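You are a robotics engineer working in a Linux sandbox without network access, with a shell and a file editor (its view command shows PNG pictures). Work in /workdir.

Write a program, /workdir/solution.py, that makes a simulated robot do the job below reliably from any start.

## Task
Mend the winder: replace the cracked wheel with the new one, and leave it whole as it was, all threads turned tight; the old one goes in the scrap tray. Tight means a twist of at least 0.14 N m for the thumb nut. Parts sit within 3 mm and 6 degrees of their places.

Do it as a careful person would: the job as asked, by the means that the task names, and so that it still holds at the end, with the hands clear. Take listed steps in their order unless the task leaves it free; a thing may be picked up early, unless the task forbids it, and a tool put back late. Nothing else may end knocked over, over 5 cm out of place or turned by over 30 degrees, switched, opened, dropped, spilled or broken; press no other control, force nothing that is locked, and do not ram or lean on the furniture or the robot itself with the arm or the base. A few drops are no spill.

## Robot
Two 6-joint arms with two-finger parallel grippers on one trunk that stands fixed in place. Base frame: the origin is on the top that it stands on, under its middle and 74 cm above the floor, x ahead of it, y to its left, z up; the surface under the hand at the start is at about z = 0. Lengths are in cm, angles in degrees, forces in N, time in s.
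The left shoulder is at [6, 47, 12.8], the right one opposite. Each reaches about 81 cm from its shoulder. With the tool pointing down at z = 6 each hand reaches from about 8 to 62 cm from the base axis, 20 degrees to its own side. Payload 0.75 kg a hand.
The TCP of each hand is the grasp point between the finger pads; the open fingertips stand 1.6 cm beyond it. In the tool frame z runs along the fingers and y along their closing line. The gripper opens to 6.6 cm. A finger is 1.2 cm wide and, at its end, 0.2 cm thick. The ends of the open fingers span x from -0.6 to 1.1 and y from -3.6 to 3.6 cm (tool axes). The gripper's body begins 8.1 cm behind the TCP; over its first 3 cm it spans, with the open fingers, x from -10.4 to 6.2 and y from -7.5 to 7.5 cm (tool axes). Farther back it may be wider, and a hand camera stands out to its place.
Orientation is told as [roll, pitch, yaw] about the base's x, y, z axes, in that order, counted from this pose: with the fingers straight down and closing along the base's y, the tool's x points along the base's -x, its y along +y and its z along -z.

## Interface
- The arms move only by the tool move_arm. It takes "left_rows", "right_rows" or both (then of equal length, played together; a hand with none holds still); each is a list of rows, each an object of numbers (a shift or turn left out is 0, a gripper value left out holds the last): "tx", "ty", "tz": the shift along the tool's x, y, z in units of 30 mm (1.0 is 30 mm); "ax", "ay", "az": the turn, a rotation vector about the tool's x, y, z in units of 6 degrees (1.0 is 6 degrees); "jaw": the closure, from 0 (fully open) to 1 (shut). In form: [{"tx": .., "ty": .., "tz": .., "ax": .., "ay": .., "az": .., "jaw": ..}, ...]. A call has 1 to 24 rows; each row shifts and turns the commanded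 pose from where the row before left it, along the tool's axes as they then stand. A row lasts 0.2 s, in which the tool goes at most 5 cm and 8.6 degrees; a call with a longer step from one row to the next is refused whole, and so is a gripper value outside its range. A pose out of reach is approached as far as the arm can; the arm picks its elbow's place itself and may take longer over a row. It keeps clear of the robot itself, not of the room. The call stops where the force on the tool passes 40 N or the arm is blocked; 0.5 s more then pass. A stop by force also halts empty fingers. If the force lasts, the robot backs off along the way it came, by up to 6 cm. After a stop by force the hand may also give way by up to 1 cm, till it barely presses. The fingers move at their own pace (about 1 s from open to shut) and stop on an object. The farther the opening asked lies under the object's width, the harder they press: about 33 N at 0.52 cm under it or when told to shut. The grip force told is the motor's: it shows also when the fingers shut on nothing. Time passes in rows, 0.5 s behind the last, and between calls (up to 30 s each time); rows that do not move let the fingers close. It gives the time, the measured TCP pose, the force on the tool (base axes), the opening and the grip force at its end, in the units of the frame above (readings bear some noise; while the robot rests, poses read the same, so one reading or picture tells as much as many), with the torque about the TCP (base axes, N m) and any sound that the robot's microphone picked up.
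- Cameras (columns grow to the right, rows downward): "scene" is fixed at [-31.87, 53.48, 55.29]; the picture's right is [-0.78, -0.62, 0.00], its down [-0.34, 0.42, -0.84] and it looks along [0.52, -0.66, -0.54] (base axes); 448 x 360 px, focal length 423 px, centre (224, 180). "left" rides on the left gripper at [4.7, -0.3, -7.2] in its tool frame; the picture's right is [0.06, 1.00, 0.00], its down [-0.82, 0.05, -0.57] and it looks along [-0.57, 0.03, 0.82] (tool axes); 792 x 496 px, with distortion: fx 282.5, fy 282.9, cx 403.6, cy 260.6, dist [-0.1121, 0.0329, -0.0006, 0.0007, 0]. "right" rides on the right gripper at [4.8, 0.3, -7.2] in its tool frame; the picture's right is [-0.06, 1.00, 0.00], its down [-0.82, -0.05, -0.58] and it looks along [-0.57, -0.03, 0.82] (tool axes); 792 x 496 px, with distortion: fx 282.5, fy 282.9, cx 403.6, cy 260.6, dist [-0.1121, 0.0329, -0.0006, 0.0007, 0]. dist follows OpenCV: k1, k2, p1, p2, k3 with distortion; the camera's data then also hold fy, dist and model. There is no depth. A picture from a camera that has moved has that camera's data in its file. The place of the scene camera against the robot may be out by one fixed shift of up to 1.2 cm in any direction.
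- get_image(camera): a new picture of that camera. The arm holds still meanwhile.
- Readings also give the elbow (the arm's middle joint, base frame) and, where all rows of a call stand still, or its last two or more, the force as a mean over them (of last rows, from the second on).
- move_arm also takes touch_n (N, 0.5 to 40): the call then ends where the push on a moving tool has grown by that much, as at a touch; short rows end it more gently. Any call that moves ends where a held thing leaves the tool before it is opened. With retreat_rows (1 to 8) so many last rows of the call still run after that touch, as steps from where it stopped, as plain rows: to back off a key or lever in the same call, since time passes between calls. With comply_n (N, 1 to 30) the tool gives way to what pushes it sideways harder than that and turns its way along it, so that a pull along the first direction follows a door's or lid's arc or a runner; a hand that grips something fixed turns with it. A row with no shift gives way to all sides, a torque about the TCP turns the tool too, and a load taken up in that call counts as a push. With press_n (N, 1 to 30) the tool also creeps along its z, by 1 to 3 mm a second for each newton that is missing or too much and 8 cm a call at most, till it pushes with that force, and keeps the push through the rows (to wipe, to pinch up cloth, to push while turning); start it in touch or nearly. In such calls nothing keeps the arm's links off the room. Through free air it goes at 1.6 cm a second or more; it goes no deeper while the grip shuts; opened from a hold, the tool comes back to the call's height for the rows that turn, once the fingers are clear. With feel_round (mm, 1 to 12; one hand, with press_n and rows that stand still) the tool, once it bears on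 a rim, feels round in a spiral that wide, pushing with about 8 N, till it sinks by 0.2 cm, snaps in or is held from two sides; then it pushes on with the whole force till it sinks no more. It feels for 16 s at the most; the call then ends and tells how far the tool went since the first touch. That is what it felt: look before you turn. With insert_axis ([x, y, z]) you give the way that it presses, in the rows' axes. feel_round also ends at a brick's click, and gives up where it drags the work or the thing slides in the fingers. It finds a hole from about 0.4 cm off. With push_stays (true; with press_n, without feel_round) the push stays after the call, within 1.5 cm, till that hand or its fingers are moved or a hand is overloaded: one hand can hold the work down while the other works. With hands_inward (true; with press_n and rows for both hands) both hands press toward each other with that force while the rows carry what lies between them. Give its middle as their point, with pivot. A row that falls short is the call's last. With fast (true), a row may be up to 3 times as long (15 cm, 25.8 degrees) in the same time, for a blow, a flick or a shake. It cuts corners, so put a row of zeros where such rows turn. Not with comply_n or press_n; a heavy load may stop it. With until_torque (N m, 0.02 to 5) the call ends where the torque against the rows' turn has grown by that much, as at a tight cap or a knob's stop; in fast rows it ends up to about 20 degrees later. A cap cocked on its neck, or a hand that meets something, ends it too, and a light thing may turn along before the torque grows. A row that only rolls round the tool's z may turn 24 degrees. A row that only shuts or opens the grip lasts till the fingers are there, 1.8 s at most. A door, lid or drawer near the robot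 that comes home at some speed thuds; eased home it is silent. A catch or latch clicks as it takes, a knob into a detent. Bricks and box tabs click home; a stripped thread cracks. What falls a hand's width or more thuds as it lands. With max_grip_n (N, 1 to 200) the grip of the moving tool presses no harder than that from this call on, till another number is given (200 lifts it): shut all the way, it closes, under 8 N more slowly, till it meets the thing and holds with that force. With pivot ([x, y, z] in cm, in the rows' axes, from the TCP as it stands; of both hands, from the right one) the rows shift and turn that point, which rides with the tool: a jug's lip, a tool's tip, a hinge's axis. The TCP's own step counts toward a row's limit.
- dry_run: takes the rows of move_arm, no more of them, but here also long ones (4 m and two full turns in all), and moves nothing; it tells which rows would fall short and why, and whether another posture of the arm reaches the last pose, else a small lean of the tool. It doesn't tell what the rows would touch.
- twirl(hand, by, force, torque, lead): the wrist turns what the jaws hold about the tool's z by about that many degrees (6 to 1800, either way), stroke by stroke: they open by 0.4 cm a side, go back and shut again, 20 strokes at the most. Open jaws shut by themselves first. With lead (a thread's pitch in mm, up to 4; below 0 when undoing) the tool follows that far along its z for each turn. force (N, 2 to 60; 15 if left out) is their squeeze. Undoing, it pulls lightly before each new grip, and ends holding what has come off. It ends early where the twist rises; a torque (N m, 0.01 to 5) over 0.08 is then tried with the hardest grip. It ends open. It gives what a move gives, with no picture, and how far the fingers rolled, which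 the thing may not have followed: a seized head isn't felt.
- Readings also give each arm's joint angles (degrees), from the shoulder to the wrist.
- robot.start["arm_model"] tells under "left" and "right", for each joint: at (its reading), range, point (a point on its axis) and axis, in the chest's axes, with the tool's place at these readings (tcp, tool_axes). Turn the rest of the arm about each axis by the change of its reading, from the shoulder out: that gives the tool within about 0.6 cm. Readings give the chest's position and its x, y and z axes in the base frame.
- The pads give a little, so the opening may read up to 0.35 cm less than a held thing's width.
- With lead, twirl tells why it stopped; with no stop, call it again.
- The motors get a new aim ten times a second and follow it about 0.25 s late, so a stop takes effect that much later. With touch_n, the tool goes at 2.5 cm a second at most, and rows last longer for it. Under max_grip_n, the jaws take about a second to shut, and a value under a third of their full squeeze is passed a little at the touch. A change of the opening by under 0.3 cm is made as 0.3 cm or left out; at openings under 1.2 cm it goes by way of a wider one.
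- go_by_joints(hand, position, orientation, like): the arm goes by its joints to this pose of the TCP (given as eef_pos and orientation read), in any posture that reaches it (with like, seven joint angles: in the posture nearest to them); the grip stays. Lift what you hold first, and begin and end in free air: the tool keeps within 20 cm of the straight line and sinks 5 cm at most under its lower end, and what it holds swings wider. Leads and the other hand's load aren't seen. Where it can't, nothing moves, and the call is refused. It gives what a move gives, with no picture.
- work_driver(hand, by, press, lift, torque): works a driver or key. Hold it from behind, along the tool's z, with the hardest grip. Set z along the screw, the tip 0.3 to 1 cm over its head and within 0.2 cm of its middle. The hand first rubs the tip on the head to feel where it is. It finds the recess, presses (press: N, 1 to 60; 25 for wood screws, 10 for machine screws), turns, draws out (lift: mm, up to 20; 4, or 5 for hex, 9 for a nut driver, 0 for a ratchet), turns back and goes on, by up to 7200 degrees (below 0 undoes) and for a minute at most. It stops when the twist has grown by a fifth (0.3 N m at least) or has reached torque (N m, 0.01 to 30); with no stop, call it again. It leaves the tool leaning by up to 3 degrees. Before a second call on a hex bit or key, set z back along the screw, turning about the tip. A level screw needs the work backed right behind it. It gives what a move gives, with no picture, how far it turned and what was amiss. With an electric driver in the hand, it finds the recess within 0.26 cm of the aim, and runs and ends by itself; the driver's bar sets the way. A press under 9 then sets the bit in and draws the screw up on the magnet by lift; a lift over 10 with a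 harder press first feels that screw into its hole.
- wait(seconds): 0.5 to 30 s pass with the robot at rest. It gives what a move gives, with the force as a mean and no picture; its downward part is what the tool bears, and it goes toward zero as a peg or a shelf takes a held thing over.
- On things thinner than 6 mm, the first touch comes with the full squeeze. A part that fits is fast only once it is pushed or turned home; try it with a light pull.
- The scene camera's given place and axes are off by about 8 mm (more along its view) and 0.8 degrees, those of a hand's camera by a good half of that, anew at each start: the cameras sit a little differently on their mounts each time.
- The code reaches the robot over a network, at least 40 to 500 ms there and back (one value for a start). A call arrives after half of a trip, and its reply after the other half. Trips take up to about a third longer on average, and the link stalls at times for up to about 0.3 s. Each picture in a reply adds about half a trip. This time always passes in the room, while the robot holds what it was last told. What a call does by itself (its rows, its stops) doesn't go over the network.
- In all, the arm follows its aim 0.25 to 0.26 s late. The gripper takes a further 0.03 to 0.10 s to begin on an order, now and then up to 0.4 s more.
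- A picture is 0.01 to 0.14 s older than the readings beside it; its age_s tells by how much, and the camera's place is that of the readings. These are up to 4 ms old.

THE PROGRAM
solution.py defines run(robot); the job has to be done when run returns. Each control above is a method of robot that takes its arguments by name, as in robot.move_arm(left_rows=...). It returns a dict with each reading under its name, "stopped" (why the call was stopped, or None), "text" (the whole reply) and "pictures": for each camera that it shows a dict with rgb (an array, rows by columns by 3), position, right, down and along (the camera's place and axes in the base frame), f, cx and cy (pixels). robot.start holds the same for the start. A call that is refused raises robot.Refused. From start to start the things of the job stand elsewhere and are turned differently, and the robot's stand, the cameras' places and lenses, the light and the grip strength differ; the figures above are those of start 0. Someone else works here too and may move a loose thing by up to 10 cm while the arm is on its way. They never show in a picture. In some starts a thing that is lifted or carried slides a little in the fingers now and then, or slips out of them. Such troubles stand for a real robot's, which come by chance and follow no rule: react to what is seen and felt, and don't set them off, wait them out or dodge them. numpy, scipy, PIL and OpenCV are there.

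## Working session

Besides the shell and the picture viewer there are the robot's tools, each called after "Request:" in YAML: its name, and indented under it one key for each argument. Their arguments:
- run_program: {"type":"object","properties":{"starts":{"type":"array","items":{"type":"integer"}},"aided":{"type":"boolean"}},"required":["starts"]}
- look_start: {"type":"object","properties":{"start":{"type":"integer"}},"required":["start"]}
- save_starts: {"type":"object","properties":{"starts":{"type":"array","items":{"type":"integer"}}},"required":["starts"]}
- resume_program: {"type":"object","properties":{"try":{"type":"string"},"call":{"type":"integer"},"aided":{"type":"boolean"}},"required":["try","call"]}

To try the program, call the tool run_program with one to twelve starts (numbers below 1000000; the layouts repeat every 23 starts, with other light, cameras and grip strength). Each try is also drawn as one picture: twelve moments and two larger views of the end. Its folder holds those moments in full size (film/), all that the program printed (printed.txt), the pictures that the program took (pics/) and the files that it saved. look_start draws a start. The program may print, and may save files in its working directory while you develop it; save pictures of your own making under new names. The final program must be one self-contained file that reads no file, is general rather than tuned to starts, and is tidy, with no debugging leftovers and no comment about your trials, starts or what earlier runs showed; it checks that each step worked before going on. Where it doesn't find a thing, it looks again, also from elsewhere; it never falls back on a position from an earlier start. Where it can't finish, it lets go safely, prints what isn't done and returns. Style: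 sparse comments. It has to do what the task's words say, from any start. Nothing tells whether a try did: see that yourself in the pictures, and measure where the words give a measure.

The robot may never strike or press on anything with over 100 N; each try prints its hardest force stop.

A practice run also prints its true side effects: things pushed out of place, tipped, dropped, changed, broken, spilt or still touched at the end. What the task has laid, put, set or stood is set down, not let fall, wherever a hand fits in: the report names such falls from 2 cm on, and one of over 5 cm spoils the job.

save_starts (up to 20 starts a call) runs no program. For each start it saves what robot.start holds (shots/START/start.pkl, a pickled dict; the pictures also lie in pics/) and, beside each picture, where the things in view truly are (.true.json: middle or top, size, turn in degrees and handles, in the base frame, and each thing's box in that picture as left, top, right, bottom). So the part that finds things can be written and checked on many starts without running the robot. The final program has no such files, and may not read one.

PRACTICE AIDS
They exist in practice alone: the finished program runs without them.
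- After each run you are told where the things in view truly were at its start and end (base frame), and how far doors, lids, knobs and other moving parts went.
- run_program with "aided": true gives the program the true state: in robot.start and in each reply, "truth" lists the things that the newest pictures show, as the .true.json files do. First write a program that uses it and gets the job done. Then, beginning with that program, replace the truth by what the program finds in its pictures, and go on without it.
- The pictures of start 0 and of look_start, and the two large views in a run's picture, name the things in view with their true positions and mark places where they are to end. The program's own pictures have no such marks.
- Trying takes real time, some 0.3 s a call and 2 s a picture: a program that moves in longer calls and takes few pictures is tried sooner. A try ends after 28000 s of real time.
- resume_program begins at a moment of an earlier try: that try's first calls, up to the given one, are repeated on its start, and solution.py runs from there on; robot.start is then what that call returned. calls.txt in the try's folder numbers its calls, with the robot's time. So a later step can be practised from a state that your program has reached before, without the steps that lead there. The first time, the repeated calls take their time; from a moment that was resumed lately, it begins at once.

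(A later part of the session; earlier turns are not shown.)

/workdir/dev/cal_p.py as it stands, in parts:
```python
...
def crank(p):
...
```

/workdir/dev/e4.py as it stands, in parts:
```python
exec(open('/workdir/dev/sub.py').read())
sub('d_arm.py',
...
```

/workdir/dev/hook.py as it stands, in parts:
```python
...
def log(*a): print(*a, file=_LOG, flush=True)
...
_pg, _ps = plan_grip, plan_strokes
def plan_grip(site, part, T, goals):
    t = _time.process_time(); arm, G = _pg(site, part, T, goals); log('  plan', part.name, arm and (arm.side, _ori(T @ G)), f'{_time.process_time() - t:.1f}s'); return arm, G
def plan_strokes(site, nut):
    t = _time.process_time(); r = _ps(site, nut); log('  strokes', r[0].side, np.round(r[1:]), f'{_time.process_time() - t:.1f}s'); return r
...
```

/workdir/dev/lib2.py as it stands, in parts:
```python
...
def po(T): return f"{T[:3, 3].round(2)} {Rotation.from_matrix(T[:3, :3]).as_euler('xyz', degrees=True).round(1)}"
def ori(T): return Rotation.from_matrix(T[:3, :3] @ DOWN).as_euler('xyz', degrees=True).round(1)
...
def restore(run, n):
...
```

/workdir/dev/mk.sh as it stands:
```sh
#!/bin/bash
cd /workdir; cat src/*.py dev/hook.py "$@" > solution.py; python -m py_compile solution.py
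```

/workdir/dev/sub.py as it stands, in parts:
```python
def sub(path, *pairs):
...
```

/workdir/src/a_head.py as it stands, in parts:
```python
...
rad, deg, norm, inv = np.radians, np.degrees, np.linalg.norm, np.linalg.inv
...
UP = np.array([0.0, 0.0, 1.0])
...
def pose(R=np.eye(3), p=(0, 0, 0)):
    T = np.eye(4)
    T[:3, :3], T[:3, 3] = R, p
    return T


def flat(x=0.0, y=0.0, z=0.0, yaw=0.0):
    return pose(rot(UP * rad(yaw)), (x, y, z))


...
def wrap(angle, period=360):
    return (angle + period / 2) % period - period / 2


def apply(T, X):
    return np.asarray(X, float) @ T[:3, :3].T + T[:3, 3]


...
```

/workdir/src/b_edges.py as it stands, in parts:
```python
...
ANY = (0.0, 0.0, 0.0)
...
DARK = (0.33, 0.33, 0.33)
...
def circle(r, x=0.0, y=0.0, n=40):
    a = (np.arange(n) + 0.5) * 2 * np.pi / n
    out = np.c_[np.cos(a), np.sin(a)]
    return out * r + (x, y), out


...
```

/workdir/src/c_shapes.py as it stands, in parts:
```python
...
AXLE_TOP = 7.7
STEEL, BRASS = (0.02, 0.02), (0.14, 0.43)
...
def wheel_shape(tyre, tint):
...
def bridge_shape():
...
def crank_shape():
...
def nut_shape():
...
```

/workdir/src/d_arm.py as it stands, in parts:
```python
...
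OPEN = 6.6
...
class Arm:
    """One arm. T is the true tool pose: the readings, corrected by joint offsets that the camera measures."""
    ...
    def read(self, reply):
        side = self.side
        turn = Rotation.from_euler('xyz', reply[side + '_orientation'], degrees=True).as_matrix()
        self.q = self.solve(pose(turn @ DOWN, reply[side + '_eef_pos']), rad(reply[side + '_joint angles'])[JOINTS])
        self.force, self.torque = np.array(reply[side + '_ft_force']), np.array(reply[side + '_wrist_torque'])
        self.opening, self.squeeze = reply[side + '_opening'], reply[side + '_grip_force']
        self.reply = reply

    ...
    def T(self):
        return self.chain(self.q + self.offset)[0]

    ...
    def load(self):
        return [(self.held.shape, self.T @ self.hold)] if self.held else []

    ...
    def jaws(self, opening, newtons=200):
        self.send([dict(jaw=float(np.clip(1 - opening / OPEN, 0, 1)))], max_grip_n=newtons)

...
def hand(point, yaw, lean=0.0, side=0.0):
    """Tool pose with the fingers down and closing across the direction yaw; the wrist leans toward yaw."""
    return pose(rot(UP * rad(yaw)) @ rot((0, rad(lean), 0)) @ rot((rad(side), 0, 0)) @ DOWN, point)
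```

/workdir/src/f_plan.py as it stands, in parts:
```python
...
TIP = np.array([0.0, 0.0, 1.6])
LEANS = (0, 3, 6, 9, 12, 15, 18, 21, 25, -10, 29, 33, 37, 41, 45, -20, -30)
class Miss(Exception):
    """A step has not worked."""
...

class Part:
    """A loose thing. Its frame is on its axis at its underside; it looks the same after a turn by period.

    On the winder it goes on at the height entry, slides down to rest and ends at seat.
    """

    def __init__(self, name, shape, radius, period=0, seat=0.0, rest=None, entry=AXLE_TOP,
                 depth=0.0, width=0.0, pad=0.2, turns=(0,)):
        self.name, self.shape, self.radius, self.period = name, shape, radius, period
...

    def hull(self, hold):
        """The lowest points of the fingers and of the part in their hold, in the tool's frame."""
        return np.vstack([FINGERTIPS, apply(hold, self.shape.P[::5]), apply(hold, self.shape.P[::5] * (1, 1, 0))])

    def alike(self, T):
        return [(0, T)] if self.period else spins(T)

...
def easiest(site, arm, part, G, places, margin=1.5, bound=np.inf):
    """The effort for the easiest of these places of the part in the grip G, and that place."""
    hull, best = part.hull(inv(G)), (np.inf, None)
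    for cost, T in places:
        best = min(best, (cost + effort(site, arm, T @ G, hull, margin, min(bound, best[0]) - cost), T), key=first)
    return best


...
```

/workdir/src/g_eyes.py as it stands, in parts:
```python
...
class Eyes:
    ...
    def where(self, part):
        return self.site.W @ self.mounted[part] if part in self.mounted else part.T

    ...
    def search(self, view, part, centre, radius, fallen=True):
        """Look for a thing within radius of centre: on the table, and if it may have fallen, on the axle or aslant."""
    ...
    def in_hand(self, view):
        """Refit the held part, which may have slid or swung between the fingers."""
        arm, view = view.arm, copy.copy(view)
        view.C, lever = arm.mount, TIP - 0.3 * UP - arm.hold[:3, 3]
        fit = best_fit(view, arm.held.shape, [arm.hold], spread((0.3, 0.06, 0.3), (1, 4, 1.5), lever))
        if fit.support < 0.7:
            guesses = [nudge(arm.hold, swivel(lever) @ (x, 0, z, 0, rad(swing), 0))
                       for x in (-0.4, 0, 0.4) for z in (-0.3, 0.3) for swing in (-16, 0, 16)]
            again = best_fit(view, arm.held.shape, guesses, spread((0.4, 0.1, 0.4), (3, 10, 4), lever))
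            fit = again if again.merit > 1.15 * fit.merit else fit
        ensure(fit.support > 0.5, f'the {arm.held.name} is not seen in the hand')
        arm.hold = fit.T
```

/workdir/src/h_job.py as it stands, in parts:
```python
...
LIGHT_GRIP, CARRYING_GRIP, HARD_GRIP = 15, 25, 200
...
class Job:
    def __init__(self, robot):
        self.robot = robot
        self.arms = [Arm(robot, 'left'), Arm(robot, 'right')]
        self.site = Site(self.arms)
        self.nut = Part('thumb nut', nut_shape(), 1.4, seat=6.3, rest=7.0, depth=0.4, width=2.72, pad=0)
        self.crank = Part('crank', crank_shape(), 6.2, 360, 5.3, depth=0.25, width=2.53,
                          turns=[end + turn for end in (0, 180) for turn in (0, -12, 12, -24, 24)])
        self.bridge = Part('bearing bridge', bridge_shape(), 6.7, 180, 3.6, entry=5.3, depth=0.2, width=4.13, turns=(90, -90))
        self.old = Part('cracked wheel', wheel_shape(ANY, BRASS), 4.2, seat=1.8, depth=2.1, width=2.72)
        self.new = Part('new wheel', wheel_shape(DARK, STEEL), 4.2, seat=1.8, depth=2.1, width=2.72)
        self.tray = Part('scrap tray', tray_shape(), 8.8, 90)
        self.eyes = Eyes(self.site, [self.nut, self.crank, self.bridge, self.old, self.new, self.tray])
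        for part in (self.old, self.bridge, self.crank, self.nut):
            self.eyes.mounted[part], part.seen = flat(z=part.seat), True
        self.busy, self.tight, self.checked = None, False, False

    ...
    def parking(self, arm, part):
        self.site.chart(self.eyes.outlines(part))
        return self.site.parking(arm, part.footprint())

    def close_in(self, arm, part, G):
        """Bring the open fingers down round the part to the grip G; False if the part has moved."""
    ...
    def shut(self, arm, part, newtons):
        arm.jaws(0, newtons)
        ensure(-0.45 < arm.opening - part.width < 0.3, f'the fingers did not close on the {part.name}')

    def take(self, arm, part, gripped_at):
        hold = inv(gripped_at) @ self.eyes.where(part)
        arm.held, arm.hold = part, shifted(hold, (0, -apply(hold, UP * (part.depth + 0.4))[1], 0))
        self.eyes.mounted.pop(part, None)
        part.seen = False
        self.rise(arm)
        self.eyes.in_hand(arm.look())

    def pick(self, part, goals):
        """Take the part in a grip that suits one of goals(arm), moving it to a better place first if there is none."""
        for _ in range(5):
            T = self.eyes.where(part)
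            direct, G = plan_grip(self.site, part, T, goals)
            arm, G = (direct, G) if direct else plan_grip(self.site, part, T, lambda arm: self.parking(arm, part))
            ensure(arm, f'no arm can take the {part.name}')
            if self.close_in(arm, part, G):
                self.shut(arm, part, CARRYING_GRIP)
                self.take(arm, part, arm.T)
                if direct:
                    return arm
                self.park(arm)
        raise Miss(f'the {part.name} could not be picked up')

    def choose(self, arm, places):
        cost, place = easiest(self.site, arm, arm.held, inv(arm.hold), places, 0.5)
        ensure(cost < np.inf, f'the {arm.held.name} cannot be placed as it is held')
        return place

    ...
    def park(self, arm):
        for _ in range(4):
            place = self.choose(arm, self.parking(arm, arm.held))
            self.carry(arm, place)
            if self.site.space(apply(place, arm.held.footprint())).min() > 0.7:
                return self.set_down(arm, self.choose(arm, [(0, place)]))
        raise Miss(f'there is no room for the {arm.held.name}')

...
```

```bash
cd /workdir; n=$(grep -n '!! MISS' runs/029_start135/log.txt | head -1 | cut -d: -f1); sed -n "$((n-8)),$((n+24))p" runs/029_start135/log.txt | sed -E 's/  +/ /g' | cut -c1-190; echo; n=$(grep -n '!! MISS' runs/029_start135/log.txt | sed -n 2p | cut -d: -f1); sed -n "$((n-16)),$((n+60))p" runs/029_start135/log.txt | grep -v '^      \[' | sed -E 's/  +/ /g' | cut -c1-190
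```

```text
 [397] l [14.24 0.61 5.32] [ 0.2 8.8 21.2] F [-2.2 9.8 0.1] Mz 0.0 op 5.6 0.0 
 [399] l [14.17 0.54 5.35] [ 0.3 8.9 21.6] F [-2.2 9.9 -0.2] Mz -0.03 op 4.15 22.1 
 TAKE left bearing bridge t=399
 [401] l [14.14 0.73 11.77] [ 0.7 8.5 21.9] F [ 0.1 0.4 -6.8] Mz -0.02 op 4.15 22.5 
 look 39 left
 in_hand 0.87/94 hold [0.16 0. 1.85] [-8.7 -0.4 90.3] at w[-0.19 0.02 9.96] [0.1 0.3 0.5] TRUEw [-0.19 0.05 9.9 ] yaw 0 tilt 1
 CARRY left t=401
 [404] l [20.42 20.56 10.47] [-0.7 8.8 13.9] F [-0.7 -0.4 0.3] Mz 0.03 op 0.0 0.0 stopped in row 7 (left hand): the held thing left the tool; the comman
!! MISS in carry : the bearing bridge slipped out
RECOVER t=404
 [405] l [20.39 20.64 10.47] [-0.3 8.8 13.8] F [-0.6 1.9 -0.2] Mz -0.08 op 4.12 0.1 
FIND bearing bridge t=405
 [407] l [23.9 20.85 23.29] [ 0.7 10.5 0.3] F [-6.2 5.2 -4. ] Mz 0.07 op 4.12 0.1 
 look 40 left
 search bearing bridge 20.0 0.97/112 0.29/32 0.36/39 0.39/45 0.28/31 0.46/53 True [19.69 9.16 0.93] [ -4.9 -11. -80.8] TRUE [20.3 9.4 0. ] yaw 99 tilt 165
THROW_OUT cracked wheel t=407
 plan cracked wheel ('left', array([-0. , 9. , 1.1])) 0.3s
 CLOSE_IN left cracked wheel t=407
 [412] l [14.36 0.41 12.04] [0.4 8.8 1. ] F [-2.5 10. -2.4] Mz -0.13 op 4.12 0.1 
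 [412] l [14.44 0.3 11.99] [0.3 8.7 1.1] F [-2.8 10.1 -2.4] Mz -0.05 op 3.83 0.0 
 look 41 left
 winder 0.89/173 True [ 13.79 0.39 -68.91] [ 1.9 0.5 -0.8 -5.9 1.9 -0.5] TRUE [14.52 0.2 ] -69.0
 refit cracked wheel 0.85/164 True w[-0.04 0.04 1.82] [0. 0. 0.] TRUEw [-0.1 0.01 1.8 ] yaw 0 tilt 0
 [415] l [14.53 0.29 8.2 ] [0. 8.5 0.8] F [ 1.5 -1.4 3.2] Mz 0.03 op 3.83 0.0 
 look 42 left
 winder 0.90/166 True [ 13.79 0.4 -68.93] [ 2. 0.5 -0.7 -5.9 2. -0.4] TRUE [14.52 0.2 ] -69.0
 refit cracked wheel 0.83/144 True w[-0.04 0.03 1.79] [ 0. 0. -0.] TRUEw [-0.1 0.01 1.8 ] yaw 0 tilt 0
 [416] l [14.33 0.46 8.1 ] [0.1 8.8 1.3] F [ 4.2 -10.9 0.1] Mz -0.12 op 3.83 0.2 
 [419] l [14.32 0.46 5.41] [-0. 8.9 1.4] F [ 0.7 -1.1 3.4] Mz 0.05 op 3.83 0.1 
 lower left 5.6 10.0 touched False dz -0.03 
 [420] l [14.22 0.43 5.28] [-0.1 9.1 1. ] F [ 0.7 -1.5 4.3] Mz -0.08 op 2.7 22.6 
 TAKE left cracked wheel t=420
 [422] l [14.21 0.67 13.25] [0.6 8.8 1.5] F [ 0. 0.7 -5.3] Mz -0.01 op 2.7 22.6 

 look 66 left
 refit crank 0.82/70 True [30.5 40.27 0.13] [ 0. 0. 12.7] TRUE [30.83 39.93 0. ] yaw 14 tilt 0
 lower left 2.0 10.0 touched False dz -0.01 
 TAKE left crank t=534
 look 67 left
 in_hand 0.92/63 hold [ 0.08 -0.02 1.9 ] [ -7. -16.3 23. ] at [30.34 40.39 5.94] [ 0.2 -0. 14.8] TRUE [30.63 40.03 5.8 ] yaw 14 tilt 0
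 MOUNT left t=536
 look 68 left
!! MISS in in_hand : the crank is not seen in the hand 0.48/34 0.49/34
RECOVER t=540
 CARRY left t=540
 look 69 left
!! MISS in in_hand : the crank is not seen in the hand 0.36/25 0.45/31
 CARRY left t=544
 look 70 left
!! MISS in in_hand : the crank is not seen in the hand 0.37/26 0.43/30
LET_GO left t=546
 lower left 0.0 6.0 touched True dz 1.37 [30.59 41.7 -0.04] [ -0.5 0. -29.6]
FIND crank t=557
 look 71 left
 search crank 20.0 0.99/93 0.56/52 0.58/54 0.36/35 0.53/50 0.55/51 0.55/52 0.28/27 True [30.31 41.72 0.02] [0. 0. 1.7] TRUE [30.95 41.41 0. ] yaw 1 tilt 0
PUT_ON crank t=559
 plan crank ('left', array([ 0. , 18. , 25.7])) 0.4s
 CLOSE_IN left crank t=559
 look 72 left
 refit crank 0.10/8 False TRUE [23.25 38.44 0. ] yaw 4 tilt 0
 search crank 12.0 0.94/68 0.68/46 0.59/39 0.59/43 0.57/40 0.35/31 0.35/32 0.43/37 True [22.93 38.66 0.11] [0. 0. 3.5] TRUE [23.25 38.44 0. ] yaw 4 tilt 0
 plan crank ('left', array([ 0. , 18. , 27.5])) 0.5s
 CLOSE_IN left crank t=564
 look 73 left
 refit crank 0.85/74 True [22.88 38.69 0.28] [0. 0. 2.8] TRUE [23.25 38.44 0. ] yaw 4 tilt 0
 look 74 left
 refit crank 0.84/73 True [22.94 38.7 0.19] [0. 0. 2.9] TRUE [23.25 38.44 0. ] yaw 4 tilt 0
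 lower left 2.1 10.0 touched False dz -0.10 
 TAKE left crank t=577
 look 75 left
 in_hand 0.91/63 hold [ 0.19 -0.01 1.99] [ -7.1 -16.5 23.1] at [22.83 38.77 5.77] [0.8 0.1 5.3] TRUE [23.15 38.44 5.6 ] yaw 4 tilt 0
 MOUNT left t=579
 look 76 left
 in_hand 0.79/54 hold [0.14 0.01 2.09] [ -8.8 -18.3 27.3] at [14.56 10.66 12.43] [ 1.3 -1.4 -73.2] TRUE [15.26 10.37 12.2 ] yaw -73 tilt 2
 winder 0.86/37 True [ 13.71 0.42 -69.04] [ 2. 0.4 -0.6 -5.9 2.2 -0.5] TRUE [14.52 0.2 ] -69.0
 look 77 left
 in_hand 0.88/61 hold [0.13 0.01 2.05] [ -9.4 -19.5 27.8] at w[-0.1 0.11 9.8 ] [ 0.7 -0.7 -0.4] TRUEw [ 0.1 -0.07 9.7 ] yaw 0 tilt 0
 winder 0.96/97 True [ 13.72 0.48 -69.08] [ 2. 0.5 -0.9 -5.8 2. -0.3] TRUE [14.52 0.2 ] -69.0
 OFFER left t=585
```

```bash
cd /workdir; cat dev/ov.py; cat dev/lib2.py; grep -n -A14 'PUT_ON bearing' runs/029_start135/log.txt | grep -v '  \[' | cut -c1-150 | head -12
```

```text
exec(open('/workdir/dev/lib2.py').read())
import argparse
SH = {'thumb nut': nut_shape(), 'crank': crank_shape(), 'bearing bridge': bridge_shape(), 'cracked wheel': wheel_shape(ANY, BRASS), 'new wheel': wheel_shape(DARK, STEEL), 'scrap tray': tray_shape()}
if __name__ == '__main__':
  ap = argparse.ArgumentParser(); ap.add_argument('run'); ap.add_argument('n', nargs='+', type=int); ap.add_argument('-c', type=int, default=3); ap.add_argument('-s', type=float, default=1); ap.add_argument('-b', type=int, nargs=4, default=[0,0,792,496]); ap.add_argument('-r', action='store_true')
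  a = ap.parse_args(); ims = []
  for n in a.n:
    d, v = ldv(a.run, n); items = []
    try: e, _ = ldv(a.run, n + 1)
    except Exception: e = d
    if not a.r:
      if d['held']: items.append((SH[d['held']], d['T'] @ (e if e['held'] else d)['hold']))
      if d['W'] is not None: items += [(base_shape(), d['W'])] + [(SH[k], d['W'] @ T) for k, T in d['mounted'].items()]
      items += [(SH[k], T) for k, T in e['parts'].items() if T is not None and k not in d['mounted'] and k != d['held']]
    im = overlay(v, items, a.s, a.b); cv2.putText(im, str(n), (4,18), 0, .6, (255,255,0), 2); ims.append(im)
  sheet(ims, a.c)
exec(open('/workdir/dev/lib.py').read())
import time, json
class Rb: pass
def arms_for(st):
    r = Rb(); r.start = pickle.load(open(f'/workdir/shots/{st % 23}/start.pkl', 'rb')); return [Arm(r, 'left'), Arm(r, 'right')]
def ldv(run, n):
    d = pickle.load(open(f'/workdir/runs/{run}/v{n:03d}.pkl', 'rb'))
    v = View(d['pic'], d['T'] @ d['mount']); mask_fingers(v, d['T'], d['opening']); return d, v
def po(T): return f"{T[:3, 3].round(2)} {Rotation.from_matrix(T[:3, :3]).as_euler('xyz', degrees=True).round(1)}"
def ori(T): return Rotation.from_matrix(T[:3, :3] @ DOWN).as_euler('xyz', degrees=True).round(1)
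def last(run): return len(glob.glob(f'/workdir/runs/{run}/v*.pkl'))
def restore(run, n):
    st = int(run.split('start')[1]); r = Rb(); r.start = pickle.load(open(f'/workdir/shots/{st % 23}/start.pkl', 'rb')); j = Job(r)
    d, v = ldv(run, n); s = j.site; s.W, s.leaflet = d['W'], d.get('leaflet'); s.bare = d['bare'] if 'bare' in d else pickle.load(open(f'/workdir/runs/{run}/bare.pkl', 'rb'))
    if 'cov' in d: s.cov = d['cov']
    for a, x in zip(j.arms, d.get('arms', [])): a.q, a.offset, a.mount, a.room = x; s.last[a] = a.q; s.wood[a] = d['wood'].get(a.side)
    a = j.arms[d['side'] == 'right']; a.q, a.offset, a.mount, a.opening = d['q'], d['offset'], d['mount'], d['opening']; v.arm, v.q = a, a.q
    j.eyes.mounted.clear()
    for p in j.eyes.things:
        p.T = d['parts'][p.name]; p.seen = p.name in d['seen'] if 'seen' in d else p.T is not None and p.name != d['held']
        if p.name in d['mounted']: j.eyes.mounted[p] = d['mounted'][p.name]
        if p.name == d['held']: a.held, a.hold = p, d['hold']
    if s.W is not None: s.chart(j.eyes.outlines())
    return j, v, d
427:PUT_ON bearing bridge t=473
428-  plan bearing bridge ('left', array([  11.4,  -14.6, -173.7])) 0.1s
429- CLOSE_IN left bearing bridge  t=473
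435-    look 56 left
436-   refit  bearing bridge 0.93/98 True [19.57  9.29  1.14] [ -4.3 -14.2 -80.7] TRUE [20.3  9.4  0. ] yaw 99 tilt 164
438-    look 57 left
439-   refit  bearing bridge 0.94/109 True [19.55  9.17  1.11] [ -4.8 -16.  -80.7] TRUE [20.3  9.4  0. ] yaw 99 tilt 164
```

```bash
cd /workdir; python3 dev/ov.py 029_start135 38 57 68 69 -r -c 2; grep -n 'look 38' -A3 runs/029_start135/log.txt | cut -c1-160
```

```text
313:    look 38 left
314-   winder  0.99/151 True [ 13.77   0.4  -68.91] [ 2.   0.5 -0.6 -5.8  1.8 -0.4] TRUE [14.52  0.2 ] -69.0
315-   refit  bearing bridge 0.86/90 True w[ 0.01 -0.01  3.57] [ 0.  0. -0.] TRUEw [-0.01 -0.02  3.6 ] yaw 0 tilt 0
316-      [392] l [14.18  0.61  7.84] [ 0.2  9.1 21. ] F [  3.  -11.   -0.9] Mz -0.06 op 5.6 0.0 
```

View /workdir/pics/m.png

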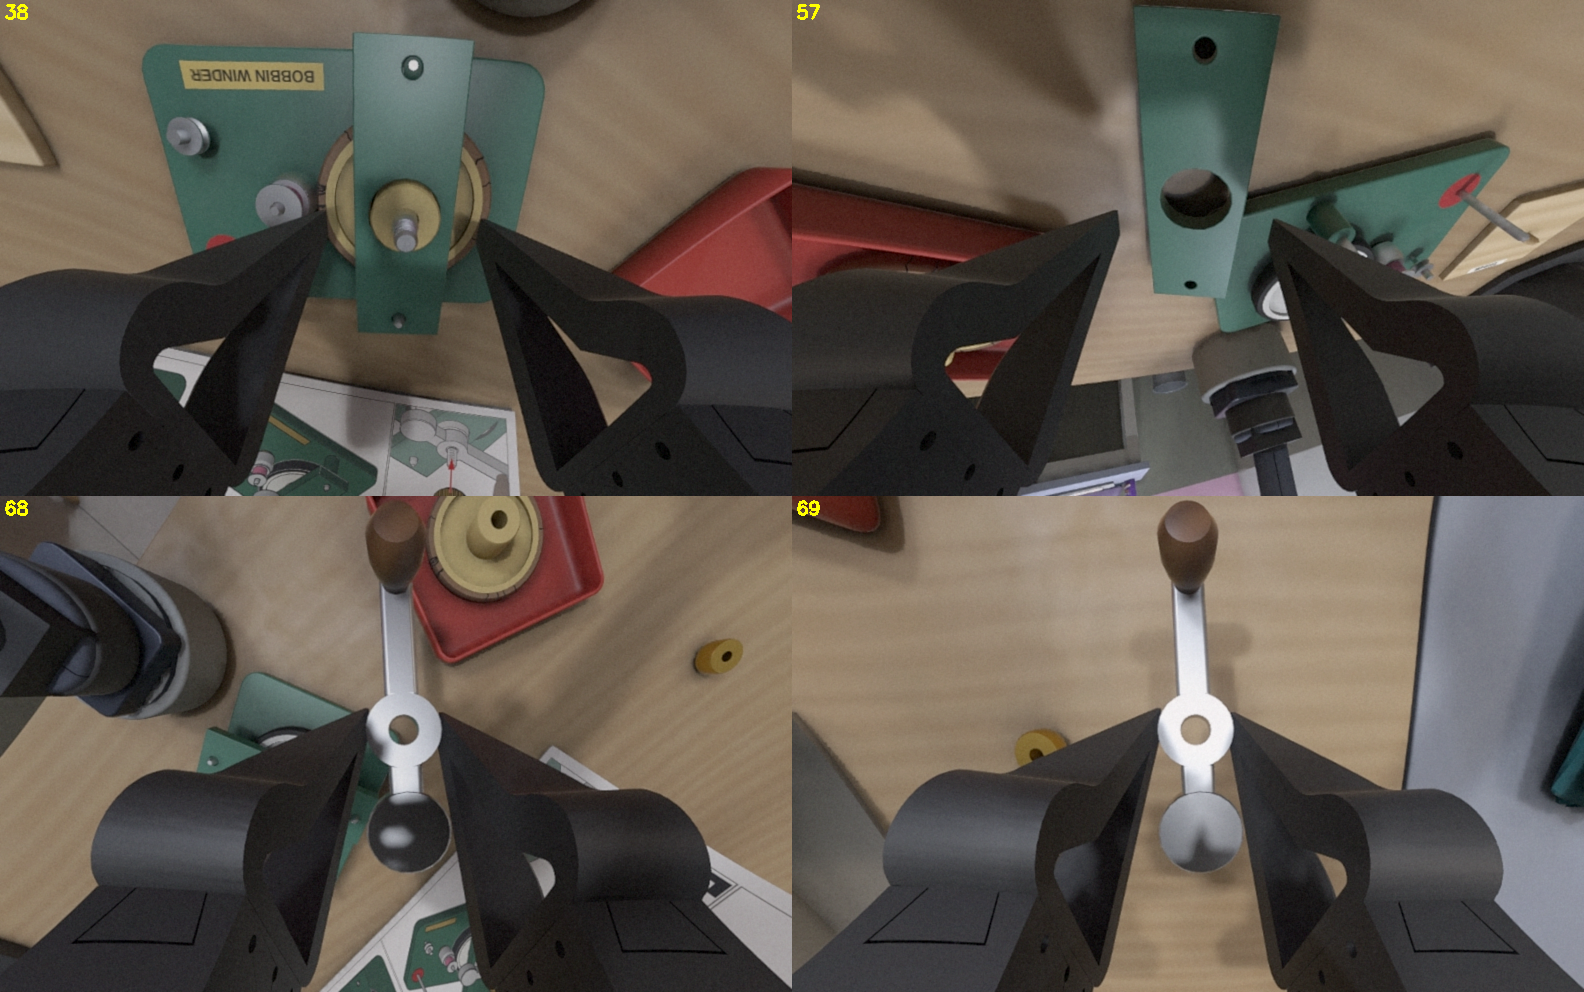

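```bash
cd /workdir; rm -rf src_bak3; cp -r src src_bak3; cat dev/sub.py; grep -n '\.width\|\.gap\|\.depth\|\.grip(\|\.turns\|\.pad' src/*.py | cut -c1-170; python3 - <<'E'
import pickle,glob
d=pickle.load(open('/workdir/runs/029_start135/v068.pkl','rb'))
for t in d['truth']:
    if t['name'] in('crank','thumb nut','bearing bridge'): print(t)
E
```

```text
def sub(path, *pairs):
    path = path if '/' in path else '/workdir/src/' + path
    s = open(path).read()
    for old, new in pairs:
        if isinstance(old, tuple):
            assert s.count(old[0]) == 1, (s.count(old[0]), old[0]); i = s.index(old[0]); j = s.index(old[1], i + 1) if old[1] else len(s)
            s = s[:i] + new + s[j:]
        else:
            assert s.count(old) == 1, (s.count(old), old); s = s.replace(old, new)
    open(path, 'w').write(s)
src/b_edges.py:102:        self.height, self.width = self.rgb.shape[:2]
src/b_edges.py:108:        self.mask = np.zeros((self.height, self.width), np.uint8)
src/b_edges.py:125:        ok = ((uv >= margin) & (uv < (self.width - 1 - margin, self.height - 1 - margin))).all(-1)
src/e_site.py:76:        self.free = cv2.distanceTransform(np.pad(bare, 1), cv2.DIST_L2, 5)[1:-1, 1:-1] * CELL
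src/f_plan.py:37:        self.depth, self.width, self.pad, self.turns = depth, width, pad, turns
src/f_plan.py:38:        self.gap = width + min(1.5, 0.42 * width)
src/f_plan.py:43:        return hand((0, 0, self.depth), turn, lean) @ pose(p=-TIP - (self.pad, 0, 0))
src/f_plan.py:53:        return np.r_[self.shape.P[::4], np.c_[circle(self.gap / 2 + 0.5, n=8)[0], np.zeros(8)]]
src/f_plan.py:89:    for lean, arm, turn in product(LEANS, site.arms, part.turns):
src/f_plan.py:90:        G, cost = part.grip(turn, lean), max(0.2 * lean, -0.5 * lean) + 0.05 * abs(wrap(turn, 90))
src/f_plan.py:105:            G = nut.grip(0, lean)
src/g_eyes.py:51:        others = [self.where(other) for other in self.things if other.seen and other is not part and other.width]
src/g_eyes.py:52:        if part.width and any(norm(fit.T[:3, 3] - T[:3, 3]) < 0.6 for T in others):
src/g_eyes.py:70:        if fallen and part.width:
src/h_job.py:39:        if part and (arm.opening < part.width - 0.7 or arm.squeeze < 3):
src/h_job.py:156:        arm.jaws(part.gap)
src/h_job.py:171:        ensure(-0.45 < arm.opening - part.width < 0.3, f'the fingers did not close on the {part.name}')
src/h_job.py:175:        arm.held, arm.hold = part, shifted(hold, (0, -apply(hold, UP * (part.depth + 0.4))[1], 0))
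src/h_job.py:203:        arm.jaws(part.gap)
src/h_job.py:285:        return flat(*self.site.W[:2, 3], self.nut_height(), yaw) @ self.nut.grip(0, lean)
src/h_job.py:301:        arm.jaws(nut.gap)
src/h_job.py:309:        ensure(arm.opening > nut.width - 0.45, 'the fingers came off the nut')
src/h_job.py:355:        arm.jaws(nut.gap)
{'name': 'bearing bridge', 'centre': [14.5, 0.2, 4.1], 'size': [4.2, 12.8, 1.0], 'yaw': 111.0, 'tilt': 180, 'foot_top_z': [3.6, 4.6]}
{'name': 'crank', 'centre': [15.2, 10.7, 14.3], 'size': [11.2, 3.0, 3.8], 'yaw': -42.0, 'tilt': 16, 'foot_top_z': [11.0, 17.7]}
{'name': 'thumb nut', 'centre': [32.2, 32.5, 0.8], 'size': [2.8, 2.8, 1.5], 'yaw': -116.0, 'tilt': 0, 'foot_top_z': [0.0, 1.5]}
```

```bash
cd /workdir; cat > /tmp/e.py <<'E'
exec(open('/workdir/dev/sub.py').read())
sub('f_plan.py',
 (('class Part:', '    def hull(self, hold):'), '''class Handle:
    """Where a part can be taken: the fingertips go to point and close across width, at one of these turns."""

    def __init__(self, point, width, turns=range(0, 360, 20), pad=0.2):
        self.point, self.width, self.turns, self.pad = np.array(point), width, turns, pad
        self.gap = width + np.clip(0.42 * width, 1.1, 1.5)

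    def grip(self, turn, lean):
        """Tool pose in the part's frame."""
        return hand(self.point, turn, lean) @ pose(p=-TIP - (self.pad, 0, 0))


class Part:
    """A loose thing. Its frame is on its axis at its underside; it looks the same after a turn by period.

    On the winder it goes on at the height entry, slides down to rest and ends at seat.
    Its first handle is the one to work with; the others serve to fetch it from an awkward place.
    """

    def __init__(self, name, shape, radius, period=0, handles=(), seat=0.0, rest=None, entry=AXLE_TOP):
        self.name, self.shape, self.radius, self.period = name, shape, radius, period
        self.seat, self.rest, self.entry = seat, rest or seat, entry
        self.handles, self.handle = handles, handles and handles[0]
        self.T, self.seen = None, False

'''),
 ('circle(self.gap / 2 + 0.5, n=8)', 'circle(self.handles[0].gap / 2 + 0.5, n=8)'),
 (('def plan_grip(', 'def plan_strokes('), '''def plan_grip(site, part, handle, T, goals):
    """The arm and the grip that best take the part from T to one of goals(arm)."""
    best, places = (np.inf, None, None), {arm: goals(arm) for arm in site.arms}
    for lean, arm, turn in product(LEANS, site.arms, handle.turns):
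        G, cost = handle.grip(turn, lean), max(0.2 * lean, -0.5 * lean) + 0.05 * abs(wrap(turn, 90))
        least = min(map(first, places[arm]), default=np.inf)
        if cost + least < best[0]:
            there, source = easiest(site, arm, part, G, part.alike(T), bound=best[0] - cost - least)
            if there < np.inf:
                cost += there + easiest(site, arm, part, G, places[arm], bound=best[0] - cost - there)[0]
                best = min(best, (cost, arm, inv(T) @ source @ G), key=first)
    return best[1:]


'''),
 ('G = nut.grip(0, lean)', 'G = nut.handle.grip(0, lean)'))
sub('g_eyes.py',
 ('other is not part and other.width]', 'other is not part and other.handles]'),
 ('if part.width and any(', 'if part.handles and any('),
 ('if fallen and part.width:', 'if fallen and part.handles:'),
 ('''                       for x in (-0.4, 0, 0.4) for z in (-0.3, 0.3) for swing in (-16, 0, 16)]
''', '''                       for x in (-0.4, 0, 0.4) for z in (-0.3, 0.3) for swing in (-16, 0, 16)]
            guesses += [T @ flat(yaw=yaw) for T in guesses[6:12] for yaw in (-26, -13, 13, 26) if arm.held.period]
'''))
sub('h_job.py',
 (("        self.nut = Part(", "        self.tray = Part("), '''        hub, knurl = Handle((0, 0, 2.1), 2.72, [0]), Handle((0, 0, 0.4), 2.72, [0], pad=0)
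        boss = Handle((0, 0, 0.25), 2.53, [end + turn for end in (0, 180) for turn in (0, -12, 12, -24, 24)])
        knob = Handle((-5.34, 0, 1.9), 1.4)
        plate = [Handle((0, 0, 0.2), 4.13, (90, -90))] + [Handle((0, y, 0.2), 5.0, (0, 180)) for y in (-3.9, 3.9)]
        self.nut = Part('thumb nut', nut_shape(), 1.4, 0, [knurl], 6.3, rest=7.0)
        self.crank = Part('crank', crank_shape(), 6.2, 360, [boss, knob], 5.3)
        self.bridge = Part('bearing bridge', bridge_shape(), 6.7, 180, plate, 3.6, entry=5.3)
        self.old = Part('cracked wheel', wheel_shape(ANY, BRASS), 4.2, 0, [hub], 1.8)
        self.new = Part('new wheel', wheel_shape(DARK, STEEL), 4.2, 0, [hub], 1.8)
'''),
 ('arm.opening < part.width - 0.7', 'arm.opening < part.handle.width - 0.7'),
 ('''        arm.jaws(part.gap)
        if self.sight''', '''        arm.jaws(part.handle.gap)
        if self.sight'''),
 ('arm.opening - part.width < 0.3', 'arm.opening - part.handle.width < 0.3'),
 ('apply(hold, UP * (part.depth + 0.4))[1]', 'apply(hold, part.handle.point + 0.4 * UP)[1]'),
 ('''        arm.jaws(part.gap)
        arm.held = None''', '''        arm.jaws(part.handle.gap)
        arm.held = None'''),
 ('self.nut.grip(0, lean)', 'self.nut.handle.grip(0, lean)'),
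 ('''        arm.jaws(nut.gap)
        self.swing''', '''        arm.jaws(nut.handle.gap)
        self.swing'''),
 ('arm.opening > nut.width - 0.45', 'arm.opening > nut.handle.width - 0.45'),
 ('''        arm.jaws(nut.gap)
        self.go''', '''        arm.jaws(nut.handle.gap)
        self.go'''),
 (('    def pick(self, part, goals):', '    def choose('), '''    def choose_grip(self, part, goals):
        """An arm and a grip, and whether they suit one of goals(arm) or only a move to a better place."""
        options = [(part.handles[0], goals)] + [(handle, lambda arm: self.parking(arm, part)) for handle in part.handles]
        for part.handle, places in options:
            arm, G = plan_grip(self.site, part, part.handle, self.eyes.where(part), places)
            if arm:
                return arm, G, places is goals
        raise Miss(f'no arm can take the {part.name}')

    def pick(self, part, goals):
        for _ in range(5):
            arm, G, direct = self.choose_grip(part, goals)
            if self.close_in(arm, part, G):
                self.shut(arm, part, CARRYING_GRIP)
                self.take(arm, part, arm.T)
                if direct:
                    return arm
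                self.park(arm)
        raise Miss(f'the {part.name} could not be picked up')

'''))
sub('/workdir/dev/hook.py', ('''def plan_grip(site, part, T, goals):
    t = _time.process_time(); arm, G = _pg(site, part, T, goals); log('  plan', part.name,''', '''def plan_grip(site, part, h, T, goals):
    t = _time.process_time(); arm, G = _pg(site, part, h, T, goals); log('  plan', part.name, h.point,'''))
E
python3 /tmp/e.py; sh dev/mk.sh; head -c 600 dev/lib.py; cat > /tmp/t.py <<'E'
exec(open('/workdir/dev/lib2.py').read())
for n in (68,69,70):
    j,v,d=restore('029_start135',n); a=v.arm
    t=time.time()
    try: j.eyes.in_hand(v); print(n,a.hold[:3,3].round(2),ori(a.hold),po(a.T@a.hold),time.time()-t)
    except Miss as e: print(e)
j,v,d=restore('029_start125',38); j.eyes.search(v,j.crank,(14,2),20); print(po(j.crank.T))
t=time.time(); arm,G,direct=j.choose_grip(j.crank,lambda arm:j.parking(arm,j.crank)); print(arm.side,ori(j.crank.T@G),(j.crank.T@G)[:3,3],direct,time.time()-t)
E
python3 /tmp/t.py
```

```text
import pickle, glob, sys, os
for f in sorted(glob.glob('/workdir/src/*.py')): exec(compile(open(f).read(), f, 'exec'))
from PIL import Image
np.set_printoptions(suppress=True, linewidth=200, precision=3)
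def readpose(d, h): return pose(Rotation.from_euler('xyz', d[h+'_orientation'], degrees=True).as_matrix() @ DOWN, d[h+'_eef_pos'])
def ld(f):
    d = pickle.load(open(f, 'rb')); return d, d['pictures'][d['hand']]
def overlay(view, items, scale=2, crop=None, gamma=0.8):
    im = (255*(view.rgb/255.)**gamma).astype('uint8')
    im = cv2.resize(im, None, fx=scale, fy=scale, interpolation=cv2.INTE68 [-0.18 -0.02  1.76] [  5.3 -33.8  -7.7] [15.18 10.36 12.7 ] [ -1.4 -15.8 -40.5] 1.6717171669006348
69 [-0.18  0.04  1.78] [  1.5 -33.8  -6.1] [30.56 41.96  5.76] [ -1.  -15.4  -2.6] 0.8628783226013184
70 [-0.19 -0.03  1.78] [  5.5 -33.8  -7.7] [30.77 41.88  5.88] [ -3.6 -16.   -0.9] 0.7834115028381348
[10.66  9.49  0.45] [  1.2 -12.6 -61.8]
left [-10.8  17.3  -5.6] [ 8.652 14.66   2.577] False 0.8993134498596191
```

```bash
cd /workdir; cat > dev/drop.py <<'E'


# ---- dev: deliberate drops, to practise the recovery
_rng = np.random.default_rng(); _CD = [None]; _DROPS = Counter()
_take0, _send0 = Job.take, Arm.send
def _take(s, arm, part, at):
    _CD[0] = int(_rng.integers(4, 20)) if _rng.random() < .55 and _DROPS[part.name] < 2 else None
    return _take0(s, arm, part, at)
def _send(s, rows, **o):
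    if not s.held or _CD[0] is None or 'tx' not in rows[0]: return _send0(s, rows, **o)
    if 'touch_n' in o: _CD[0] = None; return _send0(s, rows, **o)
    if _CD[0] >= len(rows): _CD[0] -= len(rows); return _send0(s, rows, **o)
    k, _CD[0] = _CD[0], None; _DROPS[s.held.name] += 1
    rows = [dict(r) for r in rows[:k + 2]]; rows[k]['jaw'] = float(max(0, 1 - (s.opening + .5) / OPEN))
    log('  DROP', s.held.name); _send0(s, rows, **o); _send0(s, [dict(jaw=1.0)])
    return True
Job.take, Arm.send = _take, _send
def _screw(s, nut):
    log('SKIP screw'); s.tight = True
Job.screw_on = _screw
TRIES = 9
E
sh dev/mk.sh dev/drop.py
```

```text
(no output)
```

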